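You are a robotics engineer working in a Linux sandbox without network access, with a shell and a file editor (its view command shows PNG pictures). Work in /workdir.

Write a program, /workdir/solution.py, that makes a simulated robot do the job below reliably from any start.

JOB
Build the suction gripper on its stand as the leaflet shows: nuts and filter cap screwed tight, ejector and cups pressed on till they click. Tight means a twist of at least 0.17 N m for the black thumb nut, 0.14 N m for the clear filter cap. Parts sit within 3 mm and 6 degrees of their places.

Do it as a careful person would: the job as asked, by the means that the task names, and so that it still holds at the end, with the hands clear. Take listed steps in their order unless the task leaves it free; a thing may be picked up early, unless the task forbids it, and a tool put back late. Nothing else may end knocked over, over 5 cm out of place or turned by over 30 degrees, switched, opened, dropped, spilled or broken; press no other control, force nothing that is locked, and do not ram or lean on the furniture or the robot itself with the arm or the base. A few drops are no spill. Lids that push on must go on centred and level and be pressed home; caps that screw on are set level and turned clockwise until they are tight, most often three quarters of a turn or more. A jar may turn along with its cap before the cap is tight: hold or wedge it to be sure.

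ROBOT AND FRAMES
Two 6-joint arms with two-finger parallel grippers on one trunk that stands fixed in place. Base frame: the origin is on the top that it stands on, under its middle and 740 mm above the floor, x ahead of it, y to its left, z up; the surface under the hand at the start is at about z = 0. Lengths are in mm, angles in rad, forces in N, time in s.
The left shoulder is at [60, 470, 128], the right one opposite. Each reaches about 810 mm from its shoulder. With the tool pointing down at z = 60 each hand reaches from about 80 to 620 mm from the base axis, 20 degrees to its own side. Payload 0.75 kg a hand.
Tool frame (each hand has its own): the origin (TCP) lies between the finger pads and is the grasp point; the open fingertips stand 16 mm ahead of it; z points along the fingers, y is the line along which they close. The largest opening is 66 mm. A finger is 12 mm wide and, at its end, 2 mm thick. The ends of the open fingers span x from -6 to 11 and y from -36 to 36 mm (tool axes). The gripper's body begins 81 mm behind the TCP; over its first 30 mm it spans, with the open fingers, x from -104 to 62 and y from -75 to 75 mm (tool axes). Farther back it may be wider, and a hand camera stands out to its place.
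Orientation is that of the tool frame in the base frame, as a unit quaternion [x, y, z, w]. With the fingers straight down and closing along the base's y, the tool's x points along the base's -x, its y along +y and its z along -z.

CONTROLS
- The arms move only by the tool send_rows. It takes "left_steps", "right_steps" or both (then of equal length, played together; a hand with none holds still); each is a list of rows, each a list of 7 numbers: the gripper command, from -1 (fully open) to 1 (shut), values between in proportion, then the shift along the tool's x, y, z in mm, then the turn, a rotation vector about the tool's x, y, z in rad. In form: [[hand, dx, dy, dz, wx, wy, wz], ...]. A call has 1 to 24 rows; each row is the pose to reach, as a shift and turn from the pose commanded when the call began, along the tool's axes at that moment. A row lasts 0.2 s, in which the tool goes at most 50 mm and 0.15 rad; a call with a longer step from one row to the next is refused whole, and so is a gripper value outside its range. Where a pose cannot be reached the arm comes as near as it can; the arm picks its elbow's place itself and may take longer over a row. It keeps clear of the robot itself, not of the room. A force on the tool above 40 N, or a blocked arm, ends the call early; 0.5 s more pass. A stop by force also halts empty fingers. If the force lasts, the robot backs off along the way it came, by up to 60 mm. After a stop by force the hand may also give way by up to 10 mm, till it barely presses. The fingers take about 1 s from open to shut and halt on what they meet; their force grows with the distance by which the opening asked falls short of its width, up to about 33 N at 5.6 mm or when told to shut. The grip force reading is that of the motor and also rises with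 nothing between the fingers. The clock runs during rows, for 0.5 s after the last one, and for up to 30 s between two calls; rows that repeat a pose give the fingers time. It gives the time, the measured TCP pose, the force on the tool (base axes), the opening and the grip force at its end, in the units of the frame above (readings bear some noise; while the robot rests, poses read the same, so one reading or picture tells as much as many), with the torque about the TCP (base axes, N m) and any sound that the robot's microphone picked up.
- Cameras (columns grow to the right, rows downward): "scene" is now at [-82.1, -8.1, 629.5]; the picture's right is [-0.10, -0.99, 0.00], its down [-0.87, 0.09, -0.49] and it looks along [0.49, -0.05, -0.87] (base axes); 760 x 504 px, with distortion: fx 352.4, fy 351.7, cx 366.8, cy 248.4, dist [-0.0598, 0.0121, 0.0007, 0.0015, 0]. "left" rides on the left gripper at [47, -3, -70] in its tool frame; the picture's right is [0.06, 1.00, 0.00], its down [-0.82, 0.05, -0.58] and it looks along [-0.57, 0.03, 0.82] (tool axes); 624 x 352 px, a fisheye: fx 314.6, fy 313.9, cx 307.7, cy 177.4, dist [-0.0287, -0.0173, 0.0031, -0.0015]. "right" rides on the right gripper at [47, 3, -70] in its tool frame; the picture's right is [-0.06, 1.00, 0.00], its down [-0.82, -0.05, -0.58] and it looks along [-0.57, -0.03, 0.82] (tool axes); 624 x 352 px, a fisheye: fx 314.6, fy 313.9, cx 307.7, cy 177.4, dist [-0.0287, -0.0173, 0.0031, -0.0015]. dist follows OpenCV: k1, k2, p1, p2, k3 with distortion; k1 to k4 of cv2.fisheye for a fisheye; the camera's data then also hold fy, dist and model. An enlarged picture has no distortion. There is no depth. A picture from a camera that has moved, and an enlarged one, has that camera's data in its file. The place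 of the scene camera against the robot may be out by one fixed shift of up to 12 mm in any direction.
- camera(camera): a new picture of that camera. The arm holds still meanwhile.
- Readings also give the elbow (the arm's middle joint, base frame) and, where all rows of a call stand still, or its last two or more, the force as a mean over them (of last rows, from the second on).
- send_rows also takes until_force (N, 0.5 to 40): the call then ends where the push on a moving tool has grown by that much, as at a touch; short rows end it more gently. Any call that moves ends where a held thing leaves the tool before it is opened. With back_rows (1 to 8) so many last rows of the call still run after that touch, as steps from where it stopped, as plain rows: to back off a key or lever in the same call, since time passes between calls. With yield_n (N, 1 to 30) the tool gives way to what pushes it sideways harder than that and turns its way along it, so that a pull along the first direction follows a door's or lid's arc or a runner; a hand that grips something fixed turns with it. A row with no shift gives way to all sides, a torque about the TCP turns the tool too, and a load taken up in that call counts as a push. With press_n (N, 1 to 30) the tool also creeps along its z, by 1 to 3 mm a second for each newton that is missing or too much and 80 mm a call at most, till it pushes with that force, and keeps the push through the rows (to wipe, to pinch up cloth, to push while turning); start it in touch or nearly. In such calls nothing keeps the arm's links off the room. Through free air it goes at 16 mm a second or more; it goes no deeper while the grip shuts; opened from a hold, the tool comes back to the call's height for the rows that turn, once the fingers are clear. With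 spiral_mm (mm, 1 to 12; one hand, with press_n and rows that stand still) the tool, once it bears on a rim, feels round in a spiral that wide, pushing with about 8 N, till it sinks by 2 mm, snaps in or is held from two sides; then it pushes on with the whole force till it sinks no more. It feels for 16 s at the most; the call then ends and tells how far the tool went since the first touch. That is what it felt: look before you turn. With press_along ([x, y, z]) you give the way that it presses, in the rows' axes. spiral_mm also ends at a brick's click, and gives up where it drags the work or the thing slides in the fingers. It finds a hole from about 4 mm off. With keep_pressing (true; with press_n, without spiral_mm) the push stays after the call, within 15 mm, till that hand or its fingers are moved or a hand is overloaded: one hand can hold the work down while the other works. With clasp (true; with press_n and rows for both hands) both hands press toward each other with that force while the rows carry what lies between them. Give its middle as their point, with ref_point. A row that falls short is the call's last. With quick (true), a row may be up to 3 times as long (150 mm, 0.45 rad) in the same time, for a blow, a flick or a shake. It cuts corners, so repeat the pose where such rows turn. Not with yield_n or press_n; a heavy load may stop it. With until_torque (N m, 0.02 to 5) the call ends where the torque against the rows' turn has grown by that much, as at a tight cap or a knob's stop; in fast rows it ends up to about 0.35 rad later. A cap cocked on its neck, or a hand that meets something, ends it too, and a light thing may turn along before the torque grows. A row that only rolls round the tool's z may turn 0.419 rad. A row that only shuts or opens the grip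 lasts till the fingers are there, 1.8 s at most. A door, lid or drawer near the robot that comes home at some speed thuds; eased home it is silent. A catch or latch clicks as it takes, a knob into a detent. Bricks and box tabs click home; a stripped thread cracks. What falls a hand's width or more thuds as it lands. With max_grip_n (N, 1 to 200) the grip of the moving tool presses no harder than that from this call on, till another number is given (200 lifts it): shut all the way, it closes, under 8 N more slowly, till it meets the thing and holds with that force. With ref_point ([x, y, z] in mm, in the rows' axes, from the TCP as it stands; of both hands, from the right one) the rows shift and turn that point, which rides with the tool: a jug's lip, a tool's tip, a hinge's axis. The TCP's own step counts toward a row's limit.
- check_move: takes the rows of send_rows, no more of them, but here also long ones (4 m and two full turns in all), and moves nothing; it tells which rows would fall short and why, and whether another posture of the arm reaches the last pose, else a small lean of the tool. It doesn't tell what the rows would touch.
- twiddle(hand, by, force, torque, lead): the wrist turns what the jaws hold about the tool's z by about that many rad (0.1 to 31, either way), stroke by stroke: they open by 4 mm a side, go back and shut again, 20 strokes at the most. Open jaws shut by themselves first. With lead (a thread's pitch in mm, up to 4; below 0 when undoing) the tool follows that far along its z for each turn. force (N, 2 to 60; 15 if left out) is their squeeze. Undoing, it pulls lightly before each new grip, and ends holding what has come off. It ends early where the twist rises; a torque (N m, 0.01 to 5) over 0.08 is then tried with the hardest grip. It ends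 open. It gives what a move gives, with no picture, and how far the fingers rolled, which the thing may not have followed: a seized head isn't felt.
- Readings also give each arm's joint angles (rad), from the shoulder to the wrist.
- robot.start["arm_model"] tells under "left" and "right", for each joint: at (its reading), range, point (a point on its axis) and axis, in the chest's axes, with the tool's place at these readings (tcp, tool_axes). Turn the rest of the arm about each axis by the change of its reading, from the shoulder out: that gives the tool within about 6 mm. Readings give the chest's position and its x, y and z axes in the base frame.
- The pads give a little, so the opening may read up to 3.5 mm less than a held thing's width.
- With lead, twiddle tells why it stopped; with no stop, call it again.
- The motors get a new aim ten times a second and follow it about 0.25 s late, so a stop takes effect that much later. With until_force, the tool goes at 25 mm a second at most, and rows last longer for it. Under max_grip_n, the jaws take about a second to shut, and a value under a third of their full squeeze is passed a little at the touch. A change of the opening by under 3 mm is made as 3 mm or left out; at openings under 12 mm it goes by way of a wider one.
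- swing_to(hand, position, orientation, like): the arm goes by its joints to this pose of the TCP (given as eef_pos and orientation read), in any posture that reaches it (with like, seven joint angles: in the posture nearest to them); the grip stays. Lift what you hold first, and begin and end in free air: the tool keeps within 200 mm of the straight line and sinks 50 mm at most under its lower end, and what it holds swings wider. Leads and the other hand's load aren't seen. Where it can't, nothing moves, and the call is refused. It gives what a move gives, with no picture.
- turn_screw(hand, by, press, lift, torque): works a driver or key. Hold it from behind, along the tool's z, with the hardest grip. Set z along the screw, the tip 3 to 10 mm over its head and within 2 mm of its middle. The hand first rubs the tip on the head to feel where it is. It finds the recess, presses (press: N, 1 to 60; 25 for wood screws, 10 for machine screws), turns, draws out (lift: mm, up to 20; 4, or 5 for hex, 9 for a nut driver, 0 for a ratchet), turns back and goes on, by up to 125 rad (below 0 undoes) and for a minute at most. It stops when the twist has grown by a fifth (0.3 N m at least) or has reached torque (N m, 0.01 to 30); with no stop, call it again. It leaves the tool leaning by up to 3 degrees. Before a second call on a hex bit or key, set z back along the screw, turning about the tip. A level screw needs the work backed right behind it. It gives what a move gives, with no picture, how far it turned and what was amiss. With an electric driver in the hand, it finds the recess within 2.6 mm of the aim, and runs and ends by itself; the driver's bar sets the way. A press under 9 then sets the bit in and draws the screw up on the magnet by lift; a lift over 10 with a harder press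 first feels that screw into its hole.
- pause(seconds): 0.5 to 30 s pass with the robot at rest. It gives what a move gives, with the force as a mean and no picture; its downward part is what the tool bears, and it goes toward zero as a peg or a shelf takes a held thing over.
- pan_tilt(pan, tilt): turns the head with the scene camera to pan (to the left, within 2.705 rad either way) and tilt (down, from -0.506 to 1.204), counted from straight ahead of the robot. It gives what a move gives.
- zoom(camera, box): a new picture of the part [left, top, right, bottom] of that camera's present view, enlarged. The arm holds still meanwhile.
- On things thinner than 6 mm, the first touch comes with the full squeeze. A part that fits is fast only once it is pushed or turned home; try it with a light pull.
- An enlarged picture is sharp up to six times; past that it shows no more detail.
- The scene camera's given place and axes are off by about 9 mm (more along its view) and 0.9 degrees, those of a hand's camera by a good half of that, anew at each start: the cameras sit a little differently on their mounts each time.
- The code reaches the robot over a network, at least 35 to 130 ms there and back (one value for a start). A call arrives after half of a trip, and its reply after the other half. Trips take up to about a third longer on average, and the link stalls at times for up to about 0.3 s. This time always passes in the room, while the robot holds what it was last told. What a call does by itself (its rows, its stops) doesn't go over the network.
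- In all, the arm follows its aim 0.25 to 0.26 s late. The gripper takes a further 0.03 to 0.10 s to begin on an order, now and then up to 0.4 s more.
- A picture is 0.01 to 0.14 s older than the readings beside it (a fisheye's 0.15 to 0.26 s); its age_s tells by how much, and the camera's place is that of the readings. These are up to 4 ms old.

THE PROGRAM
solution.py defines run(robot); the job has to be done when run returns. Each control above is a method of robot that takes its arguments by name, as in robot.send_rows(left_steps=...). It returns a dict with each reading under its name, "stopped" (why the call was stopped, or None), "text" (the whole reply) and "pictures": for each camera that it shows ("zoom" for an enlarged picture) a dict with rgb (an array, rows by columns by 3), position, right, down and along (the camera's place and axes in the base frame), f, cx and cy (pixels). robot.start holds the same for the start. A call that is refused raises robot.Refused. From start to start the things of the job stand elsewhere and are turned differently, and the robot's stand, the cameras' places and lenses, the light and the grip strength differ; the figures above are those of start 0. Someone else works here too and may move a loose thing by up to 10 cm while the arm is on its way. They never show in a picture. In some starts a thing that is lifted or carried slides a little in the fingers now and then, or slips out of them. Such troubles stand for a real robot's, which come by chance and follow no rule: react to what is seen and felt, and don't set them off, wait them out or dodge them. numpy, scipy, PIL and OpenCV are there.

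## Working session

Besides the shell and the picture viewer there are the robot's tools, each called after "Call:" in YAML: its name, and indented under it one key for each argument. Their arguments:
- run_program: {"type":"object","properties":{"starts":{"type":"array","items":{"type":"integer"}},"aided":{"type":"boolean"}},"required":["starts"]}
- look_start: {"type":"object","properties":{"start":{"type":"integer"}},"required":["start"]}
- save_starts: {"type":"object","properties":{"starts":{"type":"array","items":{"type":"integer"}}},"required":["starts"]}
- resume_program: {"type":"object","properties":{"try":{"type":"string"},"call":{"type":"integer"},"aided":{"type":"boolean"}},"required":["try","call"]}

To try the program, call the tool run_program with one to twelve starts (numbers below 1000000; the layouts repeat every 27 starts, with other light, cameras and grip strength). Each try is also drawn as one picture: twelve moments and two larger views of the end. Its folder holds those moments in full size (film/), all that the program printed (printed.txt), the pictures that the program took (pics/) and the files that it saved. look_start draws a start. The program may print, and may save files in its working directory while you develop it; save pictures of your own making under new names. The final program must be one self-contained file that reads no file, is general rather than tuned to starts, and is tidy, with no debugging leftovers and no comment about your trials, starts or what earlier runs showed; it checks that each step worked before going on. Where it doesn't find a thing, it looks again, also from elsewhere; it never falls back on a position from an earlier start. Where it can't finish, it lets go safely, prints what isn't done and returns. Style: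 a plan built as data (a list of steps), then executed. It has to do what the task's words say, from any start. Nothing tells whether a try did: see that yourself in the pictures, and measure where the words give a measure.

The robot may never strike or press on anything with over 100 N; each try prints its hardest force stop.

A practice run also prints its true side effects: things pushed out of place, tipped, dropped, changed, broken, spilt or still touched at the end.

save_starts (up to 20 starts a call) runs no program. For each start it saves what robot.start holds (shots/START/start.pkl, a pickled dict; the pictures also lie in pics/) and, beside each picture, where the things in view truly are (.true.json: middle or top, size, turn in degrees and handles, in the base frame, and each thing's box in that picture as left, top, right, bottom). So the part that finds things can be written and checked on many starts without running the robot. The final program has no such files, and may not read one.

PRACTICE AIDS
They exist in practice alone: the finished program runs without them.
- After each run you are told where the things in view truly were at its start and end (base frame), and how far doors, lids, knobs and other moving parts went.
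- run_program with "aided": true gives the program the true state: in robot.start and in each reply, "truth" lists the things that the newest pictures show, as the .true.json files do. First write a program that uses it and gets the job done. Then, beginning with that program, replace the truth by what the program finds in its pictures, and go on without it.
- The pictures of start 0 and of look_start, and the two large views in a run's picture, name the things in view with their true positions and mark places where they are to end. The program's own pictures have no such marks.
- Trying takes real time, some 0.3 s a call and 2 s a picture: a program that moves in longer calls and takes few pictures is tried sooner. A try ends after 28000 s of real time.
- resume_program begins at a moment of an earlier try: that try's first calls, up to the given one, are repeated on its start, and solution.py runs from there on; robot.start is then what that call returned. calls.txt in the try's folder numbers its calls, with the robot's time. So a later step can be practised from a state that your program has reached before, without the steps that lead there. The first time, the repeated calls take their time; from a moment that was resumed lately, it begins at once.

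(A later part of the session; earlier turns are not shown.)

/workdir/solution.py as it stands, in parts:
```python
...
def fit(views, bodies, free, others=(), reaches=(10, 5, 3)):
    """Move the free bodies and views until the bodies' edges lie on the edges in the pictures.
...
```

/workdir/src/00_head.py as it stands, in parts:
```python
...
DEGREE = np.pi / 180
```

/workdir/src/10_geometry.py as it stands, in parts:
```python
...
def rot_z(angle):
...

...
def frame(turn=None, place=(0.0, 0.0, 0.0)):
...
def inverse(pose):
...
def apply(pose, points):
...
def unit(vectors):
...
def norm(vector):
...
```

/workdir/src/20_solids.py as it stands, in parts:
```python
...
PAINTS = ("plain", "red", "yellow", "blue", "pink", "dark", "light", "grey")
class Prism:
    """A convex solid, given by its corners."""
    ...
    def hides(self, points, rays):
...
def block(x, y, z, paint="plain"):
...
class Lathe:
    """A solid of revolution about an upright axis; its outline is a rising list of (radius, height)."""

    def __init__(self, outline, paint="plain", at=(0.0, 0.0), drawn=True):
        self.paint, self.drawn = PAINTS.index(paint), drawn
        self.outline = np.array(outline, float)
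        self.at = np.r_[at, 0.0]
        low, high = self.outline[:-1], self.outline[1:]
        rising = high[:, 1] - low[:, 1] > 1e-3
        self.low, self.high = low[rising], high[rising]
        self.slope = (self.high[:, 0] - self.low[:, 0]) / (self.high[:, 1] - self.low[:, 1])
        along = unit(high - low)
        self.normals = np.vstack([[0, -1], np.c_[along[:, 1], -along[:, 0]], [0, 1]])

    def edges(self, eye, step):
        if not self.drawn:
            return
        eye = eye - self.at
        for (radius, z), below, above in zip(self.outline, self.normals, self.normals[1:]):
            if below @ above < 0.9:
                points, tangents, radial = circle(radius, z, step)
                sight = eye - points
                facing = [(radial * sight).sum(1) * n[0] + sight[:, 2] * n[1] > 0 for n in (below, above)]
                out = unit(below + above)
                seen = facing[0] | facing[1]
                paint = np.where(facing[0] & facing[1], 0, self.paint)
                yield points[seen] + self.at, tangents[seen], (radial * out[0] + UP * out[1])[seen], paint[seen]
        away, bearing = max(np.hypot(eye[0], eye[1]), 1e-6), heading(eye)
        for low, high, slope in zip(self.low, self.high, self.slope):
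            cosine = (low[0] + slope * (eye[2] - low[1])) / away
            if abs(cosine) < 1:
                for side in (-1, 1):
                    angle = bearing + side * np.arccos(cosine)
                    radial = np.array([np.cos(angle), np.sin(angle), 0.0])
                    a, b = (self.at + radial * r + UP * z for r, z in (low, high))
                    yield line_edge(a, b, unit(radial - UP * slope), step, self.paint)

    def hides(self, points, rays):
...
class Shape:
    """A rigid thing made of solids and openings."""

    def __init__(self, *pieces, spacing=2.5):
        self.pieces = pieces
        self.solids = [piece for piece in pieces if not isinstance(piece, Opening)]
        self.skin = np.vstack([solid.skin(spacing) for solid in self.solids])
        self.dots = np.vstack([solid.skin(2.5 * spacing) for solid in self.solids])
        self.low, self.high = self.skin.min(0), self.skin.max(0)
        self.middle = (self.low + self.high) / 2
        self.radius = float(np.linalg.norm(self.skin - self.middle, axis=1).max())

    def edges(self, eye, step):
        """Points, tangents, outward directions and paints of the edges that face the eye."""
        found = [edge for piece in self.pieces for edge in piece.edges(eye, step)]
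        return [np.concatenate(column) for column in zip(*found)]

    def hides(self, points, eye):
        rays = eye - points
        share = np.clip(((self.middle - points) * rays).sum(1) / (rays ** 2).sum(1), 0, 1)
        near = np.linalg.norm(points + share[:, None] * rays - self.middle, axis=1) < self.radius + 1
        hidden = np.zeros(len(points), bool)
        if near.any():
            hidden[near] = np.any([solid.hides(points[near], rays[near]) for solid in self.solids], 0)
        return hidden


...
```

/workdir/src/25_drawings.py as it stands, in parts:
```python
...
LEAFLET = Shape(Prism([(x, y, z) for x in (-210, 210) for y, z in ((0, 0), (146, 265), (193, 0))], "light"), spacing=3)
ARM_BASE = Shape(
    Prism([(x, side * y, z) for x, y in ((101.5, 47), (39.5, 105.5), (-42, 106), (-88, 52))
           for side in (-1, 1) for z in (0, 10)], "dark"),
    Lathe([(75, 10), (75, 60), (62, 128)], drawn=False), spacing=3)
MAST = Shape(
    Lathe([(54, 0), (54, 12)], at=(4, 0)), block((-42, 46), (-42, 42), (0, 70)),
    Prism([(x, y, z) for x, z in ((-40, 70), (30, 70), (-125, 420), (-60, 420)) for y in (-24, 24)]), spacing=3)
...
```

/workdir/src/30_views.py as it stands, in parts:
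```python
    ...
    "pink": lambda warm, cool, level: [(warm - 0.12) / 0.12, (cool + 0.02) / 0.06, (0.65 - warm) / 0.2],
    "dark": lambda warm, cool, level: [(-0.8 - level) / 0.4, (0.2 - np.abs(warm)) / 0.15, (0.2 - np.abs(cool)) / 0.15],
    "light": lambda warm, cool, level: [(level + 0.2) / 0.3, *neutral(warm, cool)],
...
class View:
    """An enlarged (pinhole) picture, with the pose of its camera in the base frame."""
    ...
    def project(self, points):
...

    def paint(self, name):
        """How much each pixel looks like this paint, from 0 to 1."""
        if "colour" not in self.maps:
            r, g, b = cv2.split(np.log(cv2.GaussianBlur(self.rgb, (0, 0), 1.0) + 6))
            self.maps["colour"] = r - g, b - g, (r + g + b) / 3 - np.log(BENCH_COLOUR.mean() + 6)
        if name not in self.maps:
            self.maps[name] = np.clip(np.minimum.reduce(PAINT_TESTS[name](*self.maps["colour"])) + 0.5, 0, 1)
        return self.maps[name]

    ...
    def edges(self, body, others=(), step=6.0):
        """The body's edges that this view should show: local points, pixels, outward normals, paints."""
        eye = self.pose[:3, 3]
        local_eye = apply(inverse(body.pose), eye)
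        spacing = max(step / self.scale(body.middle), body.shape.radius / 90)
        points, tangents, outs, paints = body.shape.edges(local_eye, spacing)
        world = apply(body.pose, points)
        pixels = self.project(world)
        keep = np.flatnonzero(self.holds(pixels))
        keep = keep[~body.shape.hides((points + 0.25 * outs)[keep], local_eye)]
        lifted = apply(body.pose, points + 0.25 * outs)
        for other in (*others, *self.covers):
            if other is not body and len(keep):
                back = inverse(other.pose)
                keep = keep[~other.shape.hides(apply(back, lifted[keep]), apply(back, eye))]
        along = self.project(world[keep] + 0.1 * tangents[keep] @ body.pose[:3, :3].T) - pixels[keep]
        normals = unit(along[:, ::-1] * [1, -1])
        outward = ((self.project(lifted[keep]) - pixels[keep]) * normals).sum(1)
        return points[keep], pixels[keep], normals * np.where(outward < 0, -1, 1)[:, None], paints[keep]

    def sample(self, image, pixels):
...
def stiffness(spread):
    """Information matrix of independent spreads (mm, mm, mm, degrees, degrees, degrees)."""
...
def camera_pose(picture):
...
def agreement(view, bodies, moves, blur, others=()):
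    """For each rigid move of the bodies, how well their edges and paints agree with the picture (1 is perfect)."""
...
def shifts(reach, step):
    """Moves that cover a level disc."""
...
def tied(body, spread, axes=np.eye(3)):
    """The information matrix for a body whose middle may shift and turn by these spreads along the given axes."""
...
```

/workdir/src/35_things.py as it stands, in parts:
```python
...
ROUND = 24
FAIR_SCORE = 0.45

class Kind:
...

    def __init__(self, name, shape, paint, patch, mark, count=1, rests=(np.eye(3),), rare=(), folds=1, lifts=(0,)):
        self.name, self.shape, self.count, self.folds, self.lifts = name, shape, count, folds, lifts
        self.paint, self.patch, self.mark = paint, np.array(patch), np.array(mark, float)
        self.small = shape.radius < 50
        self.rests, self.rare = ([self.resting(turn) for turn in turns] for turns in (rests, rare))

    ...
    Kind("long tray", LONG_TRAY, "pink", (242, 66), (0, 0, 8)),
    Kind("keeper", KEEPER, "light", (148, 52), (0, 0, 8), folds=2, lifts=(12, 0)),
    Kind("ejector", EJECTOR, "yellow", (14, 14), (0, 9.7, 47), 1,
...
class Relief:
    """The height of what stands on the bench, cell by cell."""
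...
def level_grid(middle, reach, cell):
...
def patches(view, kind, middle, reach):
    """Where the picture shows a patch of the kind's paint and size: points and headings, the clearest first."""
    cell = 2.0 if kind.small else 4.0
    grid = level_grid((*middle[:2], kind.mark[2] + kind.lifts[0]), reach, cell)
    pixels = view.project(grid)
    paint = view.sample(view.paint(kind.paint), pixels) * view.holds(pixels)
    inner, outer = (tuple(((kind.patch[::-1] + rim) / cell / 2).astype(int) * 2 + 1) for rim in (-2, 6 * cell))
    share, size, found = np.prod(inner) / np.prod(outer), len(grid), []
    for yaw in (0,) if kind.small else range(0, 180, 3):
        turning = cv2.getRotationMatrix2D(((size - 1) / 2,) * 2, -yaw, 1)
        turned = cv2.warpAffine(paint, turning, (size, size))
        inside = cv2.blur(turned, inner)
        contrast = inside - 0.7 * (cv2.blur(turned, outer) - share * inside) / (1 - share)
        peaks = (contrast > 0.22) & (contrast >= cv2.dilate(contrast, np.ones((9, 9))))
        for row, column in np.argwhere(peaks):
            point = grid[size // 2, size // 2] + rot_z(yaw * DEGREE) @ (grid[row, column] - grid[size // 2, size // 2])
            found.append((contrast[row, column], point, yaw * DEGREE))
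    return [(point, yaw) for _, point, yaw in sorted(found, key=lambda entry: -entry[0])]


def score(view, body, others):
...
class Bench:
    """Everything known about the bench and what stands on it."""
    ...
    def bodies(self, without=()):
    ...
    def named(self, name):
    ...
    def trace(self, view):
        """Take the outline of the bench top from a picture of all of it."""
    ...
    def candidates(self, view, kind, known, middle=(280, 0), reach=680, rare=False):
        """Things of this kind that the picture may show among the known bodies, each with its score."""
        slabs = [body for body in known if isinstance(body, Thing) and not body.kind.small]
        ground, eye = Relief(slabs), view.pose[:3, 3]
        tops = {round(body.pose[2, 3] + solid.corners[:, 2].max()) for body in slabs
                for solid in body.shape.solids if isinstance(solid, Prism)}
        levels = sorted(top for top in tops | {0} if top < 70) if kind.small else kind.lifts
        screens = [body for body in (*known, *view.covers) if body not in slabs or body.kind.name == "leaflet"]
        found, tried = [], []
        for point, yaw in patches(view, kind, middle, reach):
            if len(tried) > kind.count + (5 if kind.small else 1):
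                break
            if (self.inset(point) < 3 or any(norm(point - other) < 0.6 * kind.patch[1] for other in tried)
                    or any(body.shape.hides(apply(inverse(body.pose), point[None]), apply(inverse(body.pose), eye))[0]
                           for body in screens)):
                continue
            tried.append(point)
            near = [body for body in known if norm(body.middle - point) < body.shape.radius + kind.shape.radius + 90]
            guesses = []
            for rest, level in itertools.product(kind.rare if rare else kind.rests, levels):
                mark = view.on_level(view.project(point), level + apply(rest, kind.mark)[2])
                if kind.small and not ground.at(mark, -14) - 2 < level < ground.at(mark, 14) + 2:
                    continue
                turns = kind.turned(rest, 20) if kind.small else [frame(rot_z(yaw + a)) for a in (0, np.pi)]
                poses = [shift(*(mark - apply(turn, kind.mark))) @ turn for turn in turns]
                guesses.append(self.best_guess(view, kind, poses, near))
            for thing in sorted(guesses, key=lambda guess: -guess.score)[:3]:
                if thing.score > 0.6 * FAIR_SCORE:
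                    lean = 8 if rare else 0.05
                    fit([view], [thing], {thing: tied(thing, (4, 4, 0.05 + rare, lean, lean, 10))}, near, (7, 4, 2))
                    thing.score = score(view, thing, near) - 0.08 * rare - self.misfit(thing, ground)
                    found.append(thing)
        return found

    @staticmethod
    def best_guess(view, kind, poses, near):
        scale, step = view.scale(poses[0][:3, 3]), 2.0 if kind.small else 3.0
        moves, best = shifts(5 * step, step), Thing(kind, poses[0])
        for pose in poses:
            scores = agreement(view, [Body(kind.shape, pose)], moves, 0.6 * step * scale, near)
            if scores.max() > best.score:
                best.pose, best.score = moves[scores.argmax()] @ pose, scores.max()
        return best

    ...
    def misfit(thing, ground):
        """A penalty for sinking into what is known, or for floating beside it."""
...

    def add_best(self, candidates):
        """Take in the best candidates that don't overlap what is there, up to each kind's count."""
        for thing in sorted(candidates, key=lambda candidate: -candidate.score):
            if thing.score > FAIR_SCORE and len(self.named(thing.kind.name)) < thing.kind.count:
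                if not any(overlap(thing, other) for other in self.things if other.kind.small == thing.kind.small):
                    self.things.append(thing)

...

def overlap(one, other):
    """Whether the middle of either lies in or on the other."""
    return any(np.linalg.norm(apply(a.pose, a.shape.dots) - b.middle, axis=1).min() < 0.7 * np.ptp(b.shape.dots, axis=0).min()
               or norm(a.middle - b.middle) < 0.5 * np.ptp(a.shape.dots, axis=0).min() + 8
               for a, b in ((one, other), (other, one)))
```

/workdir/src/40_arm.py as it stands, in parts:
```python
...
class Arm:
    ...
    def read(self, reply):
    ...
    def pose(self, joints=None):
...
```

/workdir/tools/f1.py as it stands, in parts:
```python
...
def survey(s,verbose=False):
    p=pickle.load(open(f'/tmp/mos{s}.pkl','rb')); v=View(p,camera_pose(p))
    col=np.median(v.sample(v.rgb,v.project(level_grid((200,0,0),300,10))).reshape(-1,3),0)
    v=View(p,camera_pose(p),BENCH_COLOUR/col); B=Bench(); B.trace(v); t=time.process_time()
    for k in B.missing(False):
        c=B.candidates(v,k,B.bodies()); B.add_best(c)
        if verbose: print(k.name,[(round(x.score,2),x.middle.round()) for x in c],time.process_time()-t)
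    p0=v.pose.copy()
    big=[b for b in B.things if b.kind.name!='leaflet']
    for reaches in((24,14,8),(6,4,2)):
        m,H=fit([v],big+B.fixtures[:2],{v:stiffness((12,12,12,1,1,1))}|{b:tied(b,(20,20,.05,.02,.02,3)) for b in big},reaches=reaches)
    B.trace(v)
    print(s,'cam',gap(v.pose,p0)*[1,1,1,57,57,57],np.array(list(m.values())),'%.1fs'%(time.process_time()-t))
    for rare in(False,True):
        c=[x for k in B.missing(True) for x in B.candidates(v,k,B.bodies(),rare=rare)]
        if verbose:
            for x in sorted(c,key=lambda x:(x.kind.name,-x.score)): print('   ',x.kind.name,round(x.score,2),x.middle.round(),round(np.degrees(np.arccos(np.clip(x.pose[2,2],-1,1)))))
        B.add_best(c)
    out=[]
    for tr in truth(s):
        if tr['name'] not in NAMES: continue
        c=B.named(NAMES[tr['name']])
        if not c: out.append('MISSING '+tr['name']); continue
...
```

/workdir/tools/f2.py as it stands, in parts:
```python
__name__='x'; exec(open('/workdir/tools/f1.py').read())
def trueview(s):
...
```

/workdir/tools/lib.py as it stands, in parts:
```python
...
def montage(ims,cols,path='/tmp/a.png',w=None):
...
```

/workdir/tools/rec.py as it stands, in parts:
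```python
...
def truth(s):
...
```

View /tmp/a.png

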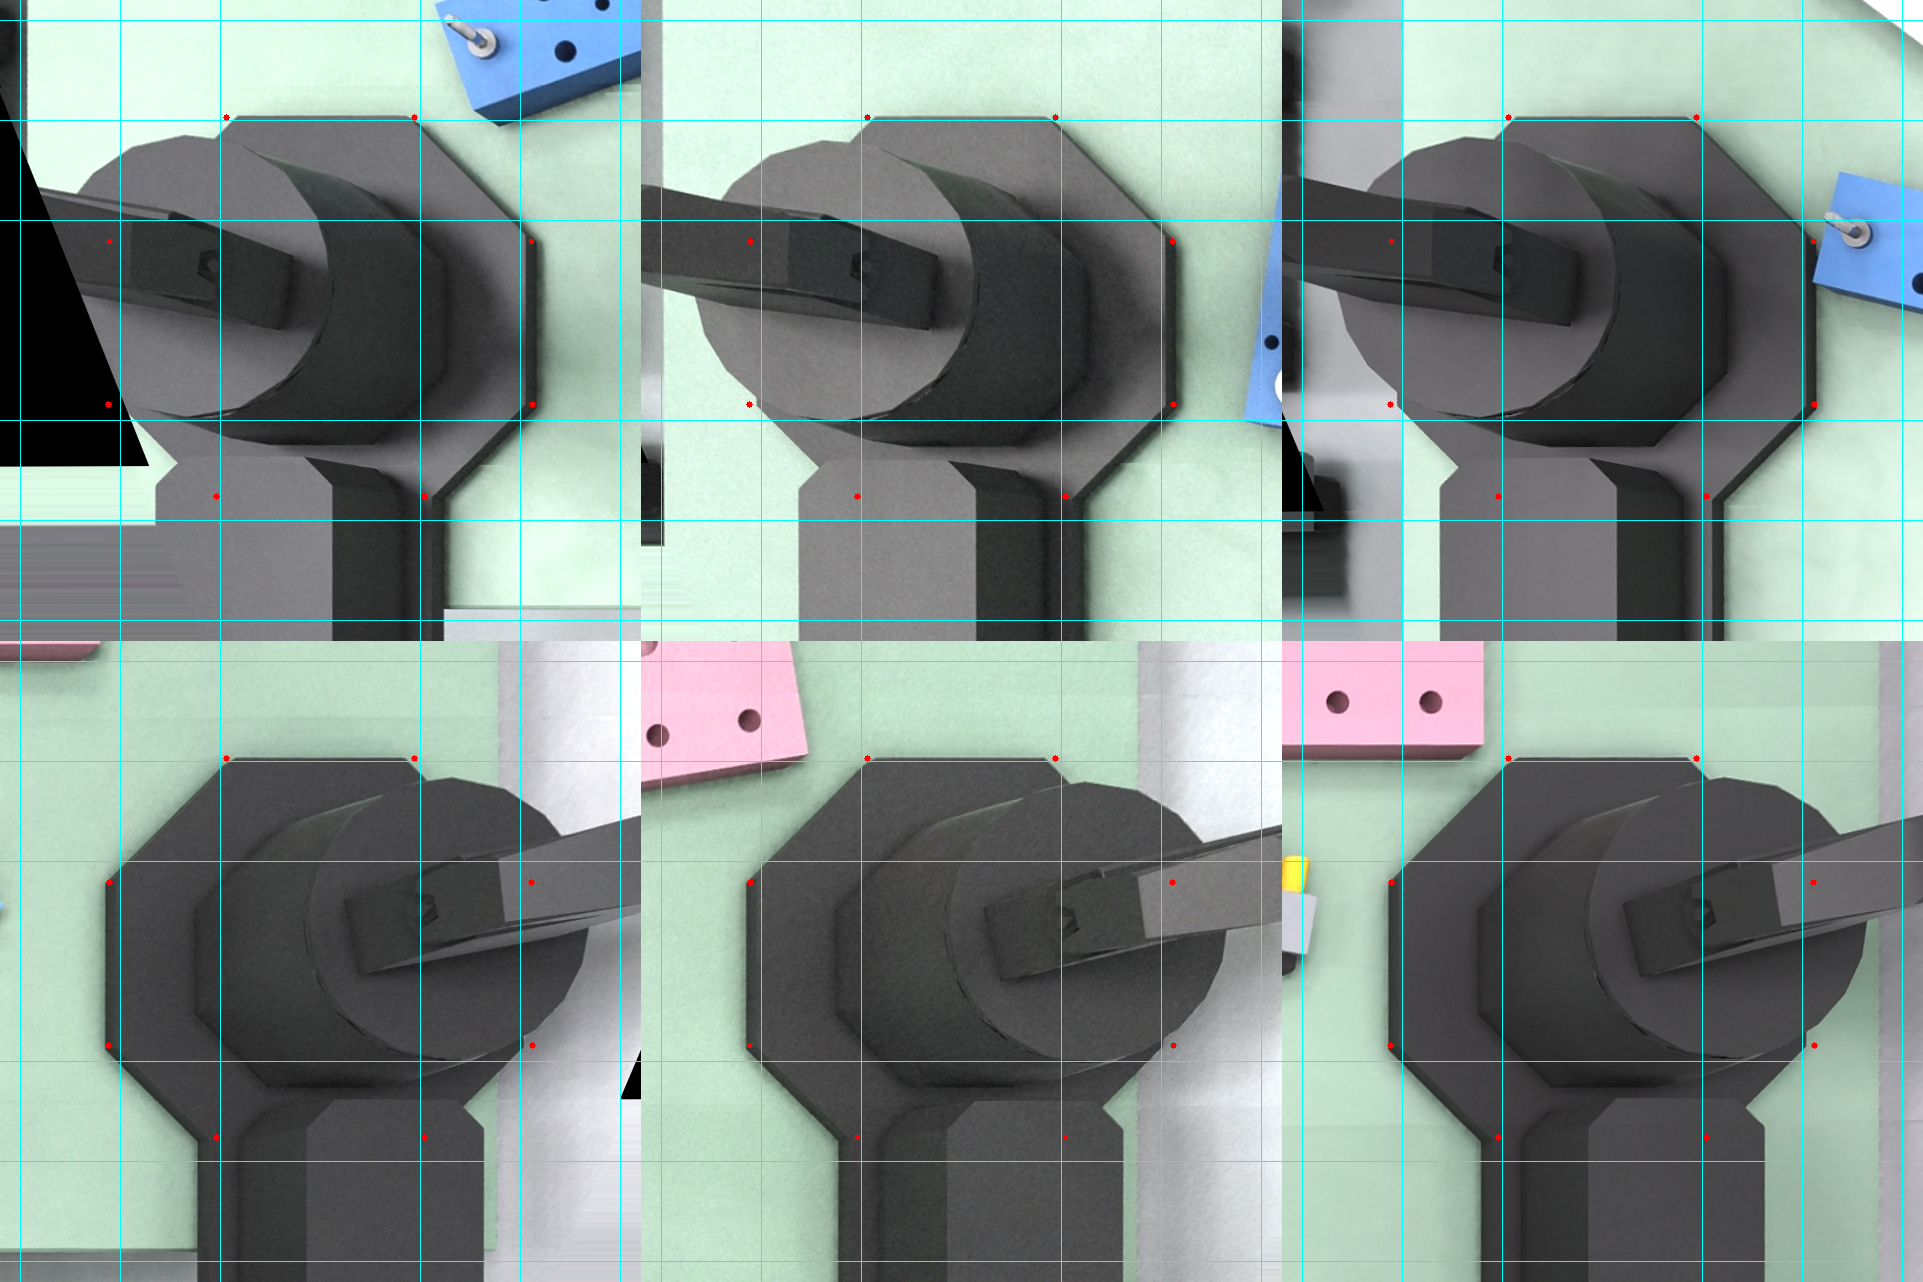

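```bash
cd /workdir; python - <<'E'
s=open('src/20_solids.py').read()
s=s.replace('''    def __init__(self, outline, paint="plain", at=(0.0, 0.0), drawn=True):
        self.paint, self.drawn = PAINTS.index(paint), drawn
''','''    def __init__(self, outline, paint="plain", at=(0.0, 0.0)):
        self.paint = PAINTS.index(paint)
''').replace('''        if not self.drawn:
            return
''','')
s=s.replace('''    """A rigid thing made of solids and openings."""

    def __init__(self, *pieces, spacing=2.5):
        self.pieces = pieces
        self.solids = [piece for piece in pieces if not isinstance(piece, Opening)]
''','''    """A rigid thing made of solids and openings; its rough solids take up room, but their edges aren't sought."""

    def __init__(self, *pieces, rough=(), spacing=2.5):
        self.pieces = pieces
        self.solids = [piece for piece in (*pieces, *rough) if not isinstance(piece, Opening)]
''')
open('src/20_solids.py','w').write(s)
s=open('src/25_drawings.py').read()
a=s.index('ARM_BASE = '); b=s.index('MAST = ')
s=s[:a]+'''ARM_BASE = Shape(
    Prism([(a * x, b * y, z) for x, y in ((101.6, 42.1), (42.1, 101.6))
           for a in (-1, 1) for b in (-1, 1) for z in (0, 7.5)], "dark"),
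    block((-140, -60), (-55.3, 55.3), (0, 7.5), "dark"),
    rough=[Lathe([(68, 7), (68, 128)]), block((-200, -62), (-47, 47), (0, 70))], spacing=3)
'''+s[b:]
open('src/25_drawings.py','w').write(s)
s=open('tools/f1.py').read()
s=s.replace('''B=Bench(); B.trace(v); t=time.process_time()
''','''B=Bench(); t=time.process_time(); p0=v.pose.copy()
    moves=np.array([m@frame(rot_z(a*DEGREE),(0,0,z)) for m in shifts(32,4) for z in range(-24,25,8) for a in np.arange(-1.5,1.6,.75)])
    sc=agreement(v,B.fixtures[:2],moves,4); v.pose=inverse(moves[sc.argmax()])@v.pose
    m,H=fit([v],B.fixtures[:2],{v:stiffness((12,12,12,.7,.7,.7))},reaches=(10,5,3)); B.trace(v)
    if verbose: print(sc.max(),m.values())
''').replace('''    p0=v.pose.copy()
    big''','''    big''').replace("for reaches in((24,14,8),(6,4,2)):","for reaches in((6,4,2),(4,2)):")
open('tools/f1.py','w').write(s)
E
python tools/f1.py q 0 1 2 3 4 5 6 8 9 11 12 13
```

```text
0 cam [  2.86  -6.09 -15.13  -0.08   0.71   0.14] [0.91 0.87 0.99 0.99 0.99 0.45 0.64] 2.5s
    mani 0.88 (2 2 0) | keep 0.66 (3 1 0) | filt 0.47 (-121 435 23) TILT 89/0 | plun 0.63 (0 0 -1) | plun 0.57 (1 1 -0) | plun 0.62 (1 -0 -0) | plun 0.65 (-1 0 -0) | nut 0.76 (0 1 -1) | nut 0.74 (1 1 -1) | cap 0.63 (-1 1 -0) | ejec 0.73 (-0 0 0) | cup 0.69 (1 1 1) | cup 0.71 (-1 1 1) | cup 0.70 (0 0 1) | cup 0.68 (0 2 1) 6.5s
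1 cam [  2.23 -11.59 -15.01   0.55   0.37  -0.48] [0.94 0.85 0.99 0.98 0.77 0.56 0.61] 2.5s
    mani 0.72 (2 2 -0) | keep 0.80 (10 6 -12) | MISSING white filter | plun 0.66 (1 1 -1) | plun 0.64 (-0 0 -0) | plun 0.67 (-1 1 -1) | plun 0.68 (-2 1 -1) | nut 0.77 (-2 1 -0) | nut 0.63 (1 0 -1) | cap 0.51 (-1 1 -0) | ejec 0.59 (-2 -0 0) | cup 0.65 (-1 1 1) | cup 0.71 (0 1 1) | cup 0.73 (-0 0 1) | cup 0.68 (-1 1 1) | long 0.82 (-1 0 -0) 6.5s
2 cam [ -8.45  -0.68 -11.15  -0.26  -0.36   0.43] [0.96 0.85 0.99 0.97 0.83 0.65 0.67] 1.9s
    mani 0.85 (-2 -0 -0) | keep 0.79 (8 3 -12) | MISSING white filter | plun 0.67 (-2 1 -1) | plun 0.68 (-2 0 -1) | plun 0.64 (-1 1 -0) | plun 0.65 (-1 0 -1) | nut 0.69 (-1 1 -1) | nut 0.75 (-2 0 -0) | MISSING clear filter cap | ejec 0.68 (-1 1 0) | cup 0.73 (-1 1 1) | cup 0.63 (-2 -0 1) | cup 0.70 (-1 -0 1) | cup 0.63 (-1 -0 -0) | MISSING leaflet 6.0s
3 cam [-10.79   1.9    5.89  -0.41   0.52   0.73] [0.93 0.87 1.   0.95 0.99 0.71 0.62] 2.2s
    mani 0.95 (-1 -1 -0) | keep 0.93 (-1 -0 -0) | MISSING white filter | plun 0.61 (-1 0 -1) | plun 0.67 (-1 1 -1) | plun 0.62 (-1 0 -1) | plun 0.68 (-2 1 -1) | nut 0.81 (-2 0 -0) | nut 0.78 (-2 0 -1) | cap 0.64 (-2 1 -0) | ejec 0.71 (-0 1 0) | cup 0.73 (-1 -0 1) | cup 0.73 (-3 2 3) | cup 0.72 (-2 -0 1) | cup 0.64 (-2 1 1) | leaf 0.85 (0 0 -0) 6.2s
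4 cam [-5.66  3.93 14.52 -0.36 -0.21  0.87] [0.94 0.87 0.99 0.99 0.99 0.64 0.63] 2.3s
    mani 0.95 (-2 2 0) | keep 0.79 (-2 1 0) | MISSING white filter | plun 0.66 (-1 2 -1) | plun 0.62 (-1 1 -1) | plun 0.60 (-1 1 -1) | plun 0.64 (-2 1 -1) | nut 0.72 (-1 1 -1) | nut 0.61 (-1 1 -0) | cap 0.61 (-2 2 -0) | ejec 0.73 (-2 1 0) | cup 0.74 (-2 2 -1) | cup 0.68 (-2 2 1) | cup 0.69 (-1 1 1) | cup 0.73 (-2 2 1) 6.1s
5 cam [  1.84  -1.78 -15.44   0.7    0.85   0.73] [0.94 0.85 1.   1.   0.8  0.52 0.68] 2.2s
    mani 0.71 (2 2 -0) | keep 0.75 (10 4 -12) | MISSING white filter | plun 0.63 (-2 0 2) | plun 0.68 (-2 1 -1) | plun 0.69 (-2 1 -0) | plun 0.64 (2 1 -0) | nut 0.72 (-2 1 1) | nut 0.65 (1 1 -2) | cap 0.62 (-2 1 -0) | ejec 0.75 (-2 0 0) | cup 0.72 (-0 1 1) | cup 0.66 (-2 1 1) | cup 0.70 (-1 1 1) | cup 0.65 (-0 1 1) | wide 0.96 (-1 0 -0) 6.4s
6 cam [-5.98  3.78 -8.51 -0.32 -0.   -0.05] [0.94 0.75 0.97 1.   0.97 0.48 0.28] 2.3s
    mani 0.86 (-1 -0 0) | keep 0.67 (-1 0 0) | filt 0.65 (-0 -1 0) | plun 0.60 (-0 -1 -0) | plun 0.64 (-1 -1 -1) | plun 0.67 (0 -2 -0) | plun 0.67 (1 -2 -0) | nut 0.76 (167 -257 -12) | nut 0.76 (-1 -0 -0) | cap 0.58 (0 -1 0) | ejec 0.67 (-2 -0 -0) | cup 0.66 (-1 -1 1) | cup 0.79 (-0 -1 1) | cup 0.60 (-1 -1 1) | cup 0.64 (-1 -1 1) | wide 0.71 (-0 -1 0) 6.0s
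8 cam [-2.01 11.59  9.14 -0.18  1.24  0.07] [0.94 0.79 1.   0.98 0.83 0.45 0.59] 2.2s
    mani 0.91 (-1 3 -0) | keep 0.80 (6 7 -12) | filt 0.67 (-1 3 -0) | plun 0.65 (-4 3 -1) | plun 0.66 (-2 2 -0) | plun 0.61 (-1 2 -0) | plun 0.65 (-2 3 -0) | nut 0.63 (-1 3 -1) | nut 0.67 (-1 3 -1) | cap 0.54 (-4 4 -0) | MISSING vacuum ejector | cup 0.67 (-1 3 1) | cup 0.73 (-2 3 -0) | cup 0.59 (-1 2 1) | cup 0.73 (-1 2 1) | long 0.93 (-3 3 -0) 5.8s
9 cam [ 9.29  4.9  -0.85  0.27  0.76 -0.07] [0.89 0.85 1.   1.   0.97 0.53 0.63] 2.4s
    mani 0.90 (-1 1 0) | keep 0.74 (-2 1 0) | MISSING white filter | plun 0.66 (-1 1 -0) | plun 0.64 (-1 0 -0) | plun 0.66 (-3 2 -1) | plun 0.67 (-2 1 -1) | nut 0.65 (-1 1 -1) | nut 0.77 (-2 2 -1) | cap 0.56 (-2 2 -0) | ejec 0.69 (-2 2 0) | cup 0.73 (-1 1 1) | cup 0.64 (-2 1 1) | cup 0.69 (-2 1 1) | cup 0.65 (-1 1 1) | long 0.97 (-2 1 -0) 6.1s
11 cam [ -2.35   5.29 -18.06   0.09   0.37  -0.14] [0.94 0.86 1.   0.95 0.99 0.53 0.59] 2.5s
    mani 0.85 (-1 2 0) | keep 0.65 (-1 2 0) | filt 0.46 (-204 348 23) TILT 88/0 | plun 0.67 (-1 2 -0) | plun 0.66 (-2 1 -0) | plun 0.61 (-1 1 -1) | plun 0.64 (-1 2 -0) | nut 0.74 (-4 2 1) | nut 0.78 (-2 2 -1) | cap 0.60 (-1 2 -0) | ejec 0.68 (-3 3 2) | cup 0.74 (-2 1 1) | cup 0.69 (-2 1 1) | cup 0.64 (-2 1 1) | cup 0.72 (-2 2 1) | long 0.87 (-1 1 -0) 6.6s
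12 cam [12.5  -6.73 -8.19  0.23  0.14 -0.1 ] [0.95 0.9  0.99 0.93 1.   0.52 0.52] 2.2s
    mani 0.86 (-1 1 0) | keep 0.77 (-2 1 0) | filt 0.74 (-2 -0 -0) | plun 0.62 (-108 -115 10) TILT 0/57 | plun 0.62 (-1 -1 -0) | plun 0.61 (-1 -2 -0) | plun 0.61 (-2 -0 -0) | nut 0.69 (-0 -1 -4) | nut 0.84 (-2 -0 -1) | cap 0.64 (-3 1 -0) | ejec 0.71 (-3 1 -0) | cup 0.58 (-2 1 1) | cup 0.75 (-1 -0 1) | cup 0.74 (-2 -1 1) | cup 0.64 (-3 0 1) | long 0.70 (-2 0 -0) 9.9s
13 cam [  6.17  -3.33 -15.93   0.76   0.42  -0.56] [0.95 0.88 1.   0.99 0.98 0.62 0.71] 2.1s
    mani 0.93 (-1 -0 -0) | keep 0.76 (-2 -1 -0) | MISSING white filter | plun 0.60 (-1 0 -1) | plun 0.62 (-1 1 -1) | plun 0.62 (-1 0 -0) | plun 0.62 (-1 -0 -1) | nut 0.78 (-2 1 -0) | nut 0.68 (-2 -1 -0) | cap 0.59 (-2 1 -0) | ejec 0.72 (-1 0 0) | cup 0.72 (-1 0 1) | cup 0.67 (-2 1 1) | cup 0.68 (-1 1 1) | cup 0.62 (-2 -0 1) 5.4s
```

```bash
cd /workdir; cat > tools/f3.py <<'E'
__name__='x'; exec(open('/workdir/tools/f1.py').read())
def sview(s):
    p=pickle.load(open(f'/tmp/mos{s}.pkl','rb')); v=View(p,camera_pose(p))
    col=np.median(v.sample(v.rgb,v.project(level_grid((200,0,0),300,10))).reshape(-1,3),0)
    pose,things,outl=pickle.load(open(f'/tmp/sv{s}.pkl','rb')); return View(p,pose,BENCH_COLOUR/col)
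def crop(v,c,r=36):
    u,w=v.project(np.array(c,float)).astype(int); sl=np.s_[w-r:w+r,u-r:u+r]
    a=np.clip(v.rgb[sl][:,:,::-1],0,255); b=np.dstack([v.paint(n)[sl] for n in('grey','light','dark')])*255
    return cv2.resize(np.vstack([a,b]).astype(np.uint8),None,fx=3,fy=3,interpolation=cv2.INTER_CUBIC)
ims=[]
for s in (0,1,2,3,4,5,9,11,13):
    v=sview(s); ims.append(crop(v,[t['centre'] for t in truth(s) if t['name']=='white filter'][0]))
for s,c in((2,(376,-187,32)),(8,(395,-77,9)),(6,(307,-6,20)),(12,(339,-26,18)),(12,(403,-361,22)),(1,(318,7,20)),(13,(354,111,12)),(11,(326,-368,9)),(3,(286,-355,10))): ims.append(crop(sview(s),c))
montage(ims,9)
E
python tools/f3.py
```

```text
(no output)
```

View /tmp/a.png

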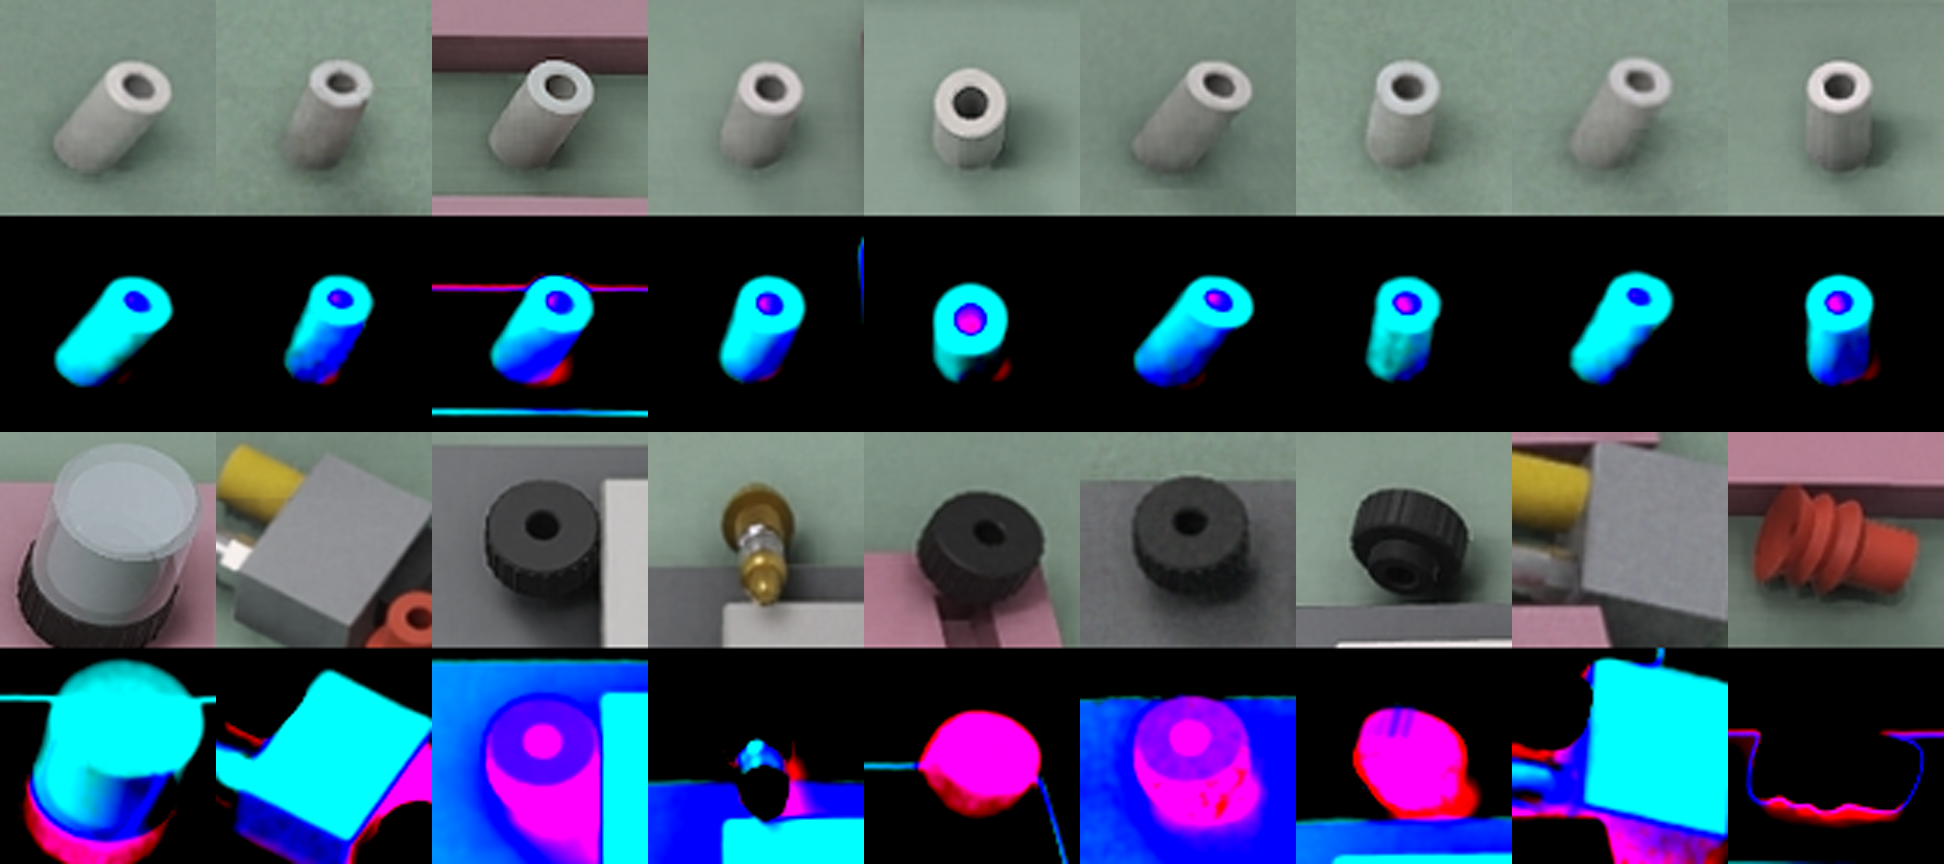

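```bash
cd /workdir; python - <<'E'
s=open('src/30_views.py').read()
s=s.replace("[(-0.8 - level) / 0.4,","[(-0.66 - level) / 0.4,")
s=s.replace('''    def paint(self, name):''','''    def behind(self, points, body, depth=0.0):
        """Which points the body hides, if they lay deeper by so much along their lines of sight."""
        back, eye = inverse(body.pose), self.pose[:3, 3]
        return body.shape.hides(apply(back, points + depth * unit(points - eye)), apply(back, eye))

    def paint(self, name):''')
s=s.replace('''                back = inverse(other.pose)
                keep = keep[~other.shape.hides(apply(back, lifted[keep]), apply(back, eye))]
''','''                keep = keep[~self.behind(lifted[keep], other)]
''').replace('''        eye = self.pose[:3, 3]
        local_eye = apply(inverse(body.pose), eye)
''','''        local_eye = apply(inverse(body.pose), self.pose[:3, 3])
''')
open('src/30_views.py','w').write(s)
s=open('src/35_things.py').read()
s=s.replace("FAIR_SCORE = 0.45","FAIR_SCORE, GOOD_SCORE = 0.45, 0.58")
s=s.replace("folds=2, lifts=(12, 0))","folds=2, lift=12)").replace("folds=1, lifts=(0,)):","folds=1, lift=0):").replace("self.folds, self.lifts = name, shape, count, folds, lifts","self.folds, self.lift = name, shape, count, folds, lift").replace("kind.lifts[0]","kind.lift").replace("else kind.lifts","else [kind.lift]")
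s=s.replace("inside - 0.7 * (cv2","inside - 0.85 * (cv2")
s=s.replace('''        ground, eye = Relief(slabs), view.pose[:3, 3]
''','''        ground = Relief(slabs)
''')
s=s.replace('''        found, tried = [], []
''','''        found, tried, wanted = [], [], kind.count - sum(body in known for body in self.named(kind.name))
''')
s=s.replace('''            if len(tried) > kind.count + (5 if kind.small else 1):
                break''','''            if len(tried) > (24 if kind.small else 8) or sum(thing.score > GOOD_SCORE for thing in found) >= wanted:
                break''')
s=s.replace('''                    or any(body.shape.hides(apply(inverse(body.pose), point[None]), apply(inverse(body.pose), eye))[0]
                           for body in screens)):''','''                    or any(view.behind(point[None], body, 40 * kind.small)[0] for body in screens)):''')
a=s.index('            for thing in sorted(guesses'); b=s.index('    @staticmethod\n    def best_guess')
s=s[:a]+'''            guesses = [guess for guess in sorted(guesses, key=lambda guess: -guess.score)[:4] if guess.score > 0.27]
            for thing in guesses:
                lean = 8 if rare else 0.05
                fit([view], [thing], {thing: tied(thing, (4, 4, 0.05 + rare, lean, lean, 10))}, near, (7, 4, 2))
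                thing.score = score(view, thing, near) - 0.05 * rare - self.misfit(thing, ground)
            if guesses:
                found.append(max(guesses, key=lambda guess: guess.score))
                screens += [found[-1]] * (found[-1].score > GOOD_SCORE)
        return found

'''+s[b:]
s=s.replace("def add_best(self, candidates):","def add_best(self, view, candidates):").replace("overlap(thing, other) for","overlap(view, thing, other) for")
a=s.index('def overlap(')
s=s[:a]+'''def overlap(view, thing, other):
    """Whether the picture shows the thing's mark, or most of it, in the same place as the other."""
    shared = view.behind(apply(thing.pose, np.vstack([thing.kind.mark, thing.shape.dots])), other, 80)
    return shared[0] or shared.mean() > 0.5
'''
open('src/35_things.py','w').write(s)
s=open('tools/f1.py').read()
s=s.replace('add_best(c)','add_best(v,c)'); open('tools/f1.py','w').write(s)
E
python tools/f1.py q 0 1 2 3 4 5 6 8 9 11 12 13 | grep -v cam
```

```text
    mani 0.88 (2 2 0) | keep 0.66 (3 1 0) | filt 0.68 (-2 1 0) | plun 0.63 (0 0 -1) | plun 0.57 (1 1 -0) | plun 0.62 (1 -0 -0) | plun 0.65 (-1 0 -0) | nut 0.75 (0 1 -1) | nut 0.77 (1 1 -1) | cap 0.66 (-1 1 -0) | ejec 0.73 (-0 0 0) | cup 0.69 (1 1 1) | cup 0.71 (-1 1 1) | cup 0.70 (0 0 1) | cup 0.68 (0 2 1) 4.3s
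    mani 0.72 (2 2 0) | keep 0.56 (2 0 0) | filt 0.55 (-1 -0 -0) | plun 0.65 (1 1 -1) | plun 0.64 (-0 0 -0) | plun 0.67 (-1 0 -1) | plun 0.68 (-2 1 -1) | nut 0.75 (-2 0 -0) | nut 0.69 (1 -0 -1) | cap 0.54 (-1 0 0) | ejec 0.59 (-1 -0 0) | cup 0.65 (-0 1 1) | cup 0.71 (0 1 1) | cup 0.73 (0 0 1) | cup 0.68 (-1 1 1) | long 0.82 (-1 0 -0) 5.2s
    mani 0.85 (-2 -0 -0) | keep 0.70 (-1 -1 -0) | filt 0.65 (-2 0 -0) | plun 0.67 (-1 0 -1) | plun 0.67 (-1 -0 -1) | plun 0.63 (-1 0 -1) | plun 0.65 (-1 -0 -1) | nut 0.76 (-1 0 -1) | nut 0.73 (-2 -0 -1) | MISSING clear filter cap | ejec 0.68 (-1 1 0) | cup 0.73 (-1 1 1) | cup 0.63 (-2 -0 1) | cup 0.70 (-1 -1 1) | cup 0.63 (-1 -1 -0) | leaf 0.62 (-3 0 -1) 7.4s
    mani 0.95 (-1 -1 -0) | keep 0.93 (-1 -0 -0) | filt 0.62 (-2 0 -0) | plun 0.61 (-1 0 -1) | plun 0.67 (-1 1 -1) | plun 0.62 (-1 0 -1) | plun 0.68 (-2 1 -1) | nut 0.79 (-2 0 -0) | nut 0.75 (-2 0 -1) | cap 0.63 (-2 1 -0) | ejec 0.70 (-0 1 0) | cup 0.73 (-1 -0 1) | cup 0.73 (-3 2 3) | cup 0.72 (-2 -0 1) | cup 0.64 (-2 1 1) | leaf 0.85 (0 0 -0) 3.1s
    mani 0.95 (-2 2 0) | keep 0.79 (-2 1 0) | filt 0.73 (-2 1 -0) | plun 0.66 (-1 2 -1) | plun 0.62 (-1 1 -1) | plun 0.60 (-1 1 -1) | plun 0.64 (-2 1 -1) | nut 0.77 (-1 1 -1) | nut 0.69 (-1 1 -0) | cap 0.59 (-2 2 -0) | ejec 0.73 (-2 1 0) | cup 0.74 (-2 2 -1) | cup 0.68 (-2 2 1) | cup 0.69 (-1 1 1) | cup 0.73 (-2 2 1) 3.4s
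    mani 0.71 (2 2 0) | keep 0.57 (1 1 0) | filt 0.60 (-2 1 -0) | plun 0.64 (0 0 -0) | plun 0.68 (-1 0 -1) | plun 0.69 (-2 1 -0) | plun 0.64 (2 1 -0) | nut 0.74 (-1 1 1) | nut 0.68 (1 1 -2) | cap 0.62 (-1 1 -0) | ejec 0.75 (-1 0 0) | cup 0.72 (-0 1 1) | cup 0.66 (-2 0 1) | cup 0.70 (-1 0 1) | cup 0.65 (0 0 1) | wide 0.96 (-1 0 0) 4.2s
    mani 0.86 (-1 -0 0) | keep 0.67 (-1 0 0) | filt 0.65 (-0 -1 0) | plun 0.60 (-0 -1 -0) | plun 0.66 (-1 -1 -1) | plun 0.67 (0 -2 -0) | plun 0.67 (1 -2 -0) | nut 0.76 (167 -257 -12) | nut 0.76 (-1 -0 -0) | cap 0.55 (-1 -1 2) | ejec 0.67 (-2 -0 -0) | cup 0.66 (-1 -1 1) | cup 0.79 (-0 -1 1) | cup 0.60 (-1 -1 1) | cup 0.64 (-1 -1 1) | wide 0.71 (-0 -1 0) 7.1s
    mani 0.91 (-1 2 -0) | keep 0.69 (-2 1 -0) | filt 0.68 (-1 2 -0) | plun 0.65 (-3 3 -0) | plun 0.67 (-2 1 -0) | plun 0.60 (-1 2 -0) | plun 0.64 (-2 3 -0) | nut 0.71 (-1 2 -1) | nut 0.75 (-1 3 -1) | cap 0.49 (-4 3 -0) | ejec 0.57 (-2 2 0) | cup 0.67 (-1 2 1) | cup 0.74 (-2 2 -0) | cup 0.59 (-1 1 1) | cup 0.73 (-1 2 1) | long 0.93 (-2 2 -0) 6.3s
    mani 0.90 (-1 1 0) | keep 0.74 (-2 1 0) | filt 0.66 (-2 1 -0) | plun 0.66 (-1 1 -0) | plun 0.64 (-1 0 -0) | plun 0.66 (-3 2 -1) | plun 0.67 (-2 1 -1) | nut 0.74 (-1 1 -1) | nut 0.74 (-2 2 -1) | cap 0.57 (-2 2 -0) | ejec 0.67 (-2 2 0) | cup 0.73 (-1 1 1) | cup 0.64 (-2 1 1) | cup 0.69 (-2 1 1) | cup 0.65 (-1 1 1) | long 0.97 (-2 1 -0) 3.6s
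    mani 0.90 (-0 -1 -0) | keep 0.79 (-1 -1 -0) | filt 0.61 (1 -2 -0) | plun 0.67 (1 -1 -0) | plun 0.65 (0 -2 -0) | plun 0.62 (1 -2 -0) | plun 0.65 (0 -1 -0) | nut 0.73 (-1 -1 1) | nut 0.75 (1 -3 -0) | cap 0.60 (1 -2 -0) | ejec 0.68 (0 -1 2) | cup 0.74 (1 -4 1) | cup 0.69 (-0 -2 1) | cup 0.65 (-0 -2 1) | cup 0.72 (0 -1 1) | long 0.58 (1 -2 0) 4.5s
    mani 0.86 (-1 1 0) | keep 0.77 (-2 1 0) | filt 0.74 (-2 -0 -0) | plun 0.62 (-108 -115 10) TILT 0/57 | plun 0.62 (-1 -1 -0) | plun 0.61 (-1 -2 -0) | plun 0.61 (-2 -0 -0) | nut 0.70 (-3 1 -1) | nut 0.84 (-2 -0 -1) | cap 0.64 (-3 1 -0) | ejec 0.72 (-3 1 -0) | cup 0.58 (-2 1 1) | cup 0.75 (-1 -0 1) | cup 0.74 (-2 -1 1) | cup 0.64 (-3 0 1) | long 0.70 (-2 0 -0) 7.6s
    mani 0.93 (-1 -0 -0) | keep 0.76 (-2 -1 -0) | filt 0.59 (-2 -0 -0) | plun 0.60 (-1 0 -1) | plun 0.62 (-1 1 -1) | plun 0.62 (-1 0 -0) | plun 0.62 (-1 -0 -1) | nut 0.76 (-2 1 -0) | nut 0.67 (-2 -1 -0) | cap 0.59 (-2 1 -0) | ejec 0.71 (-1 0 0) | cup 0.72 (-1 0 1) | cup 0.67 (-2 1 1) | cup 0.68 (-1 1 1) | cup 0.62 (-2 -0 1) 3.2s
```

```bash
cd /workdir; cat > /tmp/d1.py <<'E'
__name__='x'; exec(open('/workdir/tools/f1.py').read())
for s,k,c,rare in((2,'cap',(376,-187,32),0),(6,'nut',(307,-6,20),0),(12,'plunger',(339,-26,18),1)):
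    v,B=survey(s); K=KINDS[k]
    P=patches(v,K,(280,0),680); print([(i,p.round()) for i,(p,y) in enumerate(P) if norm(p[:2]-c[:2])<35],len(P))
    for x in B.candidates(v,K,B.bodies(),c,40,rare): print(x.score,x.middle,x.pose[2,2],B.misfit(x,Relief([t for t in B.things if not t.kind.small])))
E
python /tmp/d1.py | grep -v '|'
```

```text
2 cam [ -9.5   -1.55 -11.37  -0.21  -0.45   0.45] [0.96 0.85 0.99 0.97 0.99 0.66 0.64] 2.3s
[(0, array([ 396., -194.,   20.])), (17, array([ 376., -188.,   20.]))] 247
0.4277690378755401 [ 374.38 -186.03   32.  ] 0.9999999977013584 0.0
0.42650888747649623 [ 374.42 -186.     32.  ] 0.9999999993995995 0.0
6 cam [-5.99  3.77 -8.51 -0.32 -0.01 -0.05] [0.95 0.75 0.97 1.   0.97 0.48 0.28] 2.2s
[(5, array([298., -10.,  10.]))] 311
12 cam [12.5  -6.73 -8.19  0.23  0.14 -0.1 ] [0.95 0.9  0.99 0.93 1.   0.52 0.52] 2.2s
[(4, array([350., -26.,  15.])), (13, array([332., -28.,  15.])), (14, array([332., -26.,  15.]))] 32
0.3101400166749954 [331.91 -24.75  36.73] 0.8685177368408022 0.0
0.35762325525283817 [318.38 -26.19  36.82] 0.8622511011061631 0.0
```

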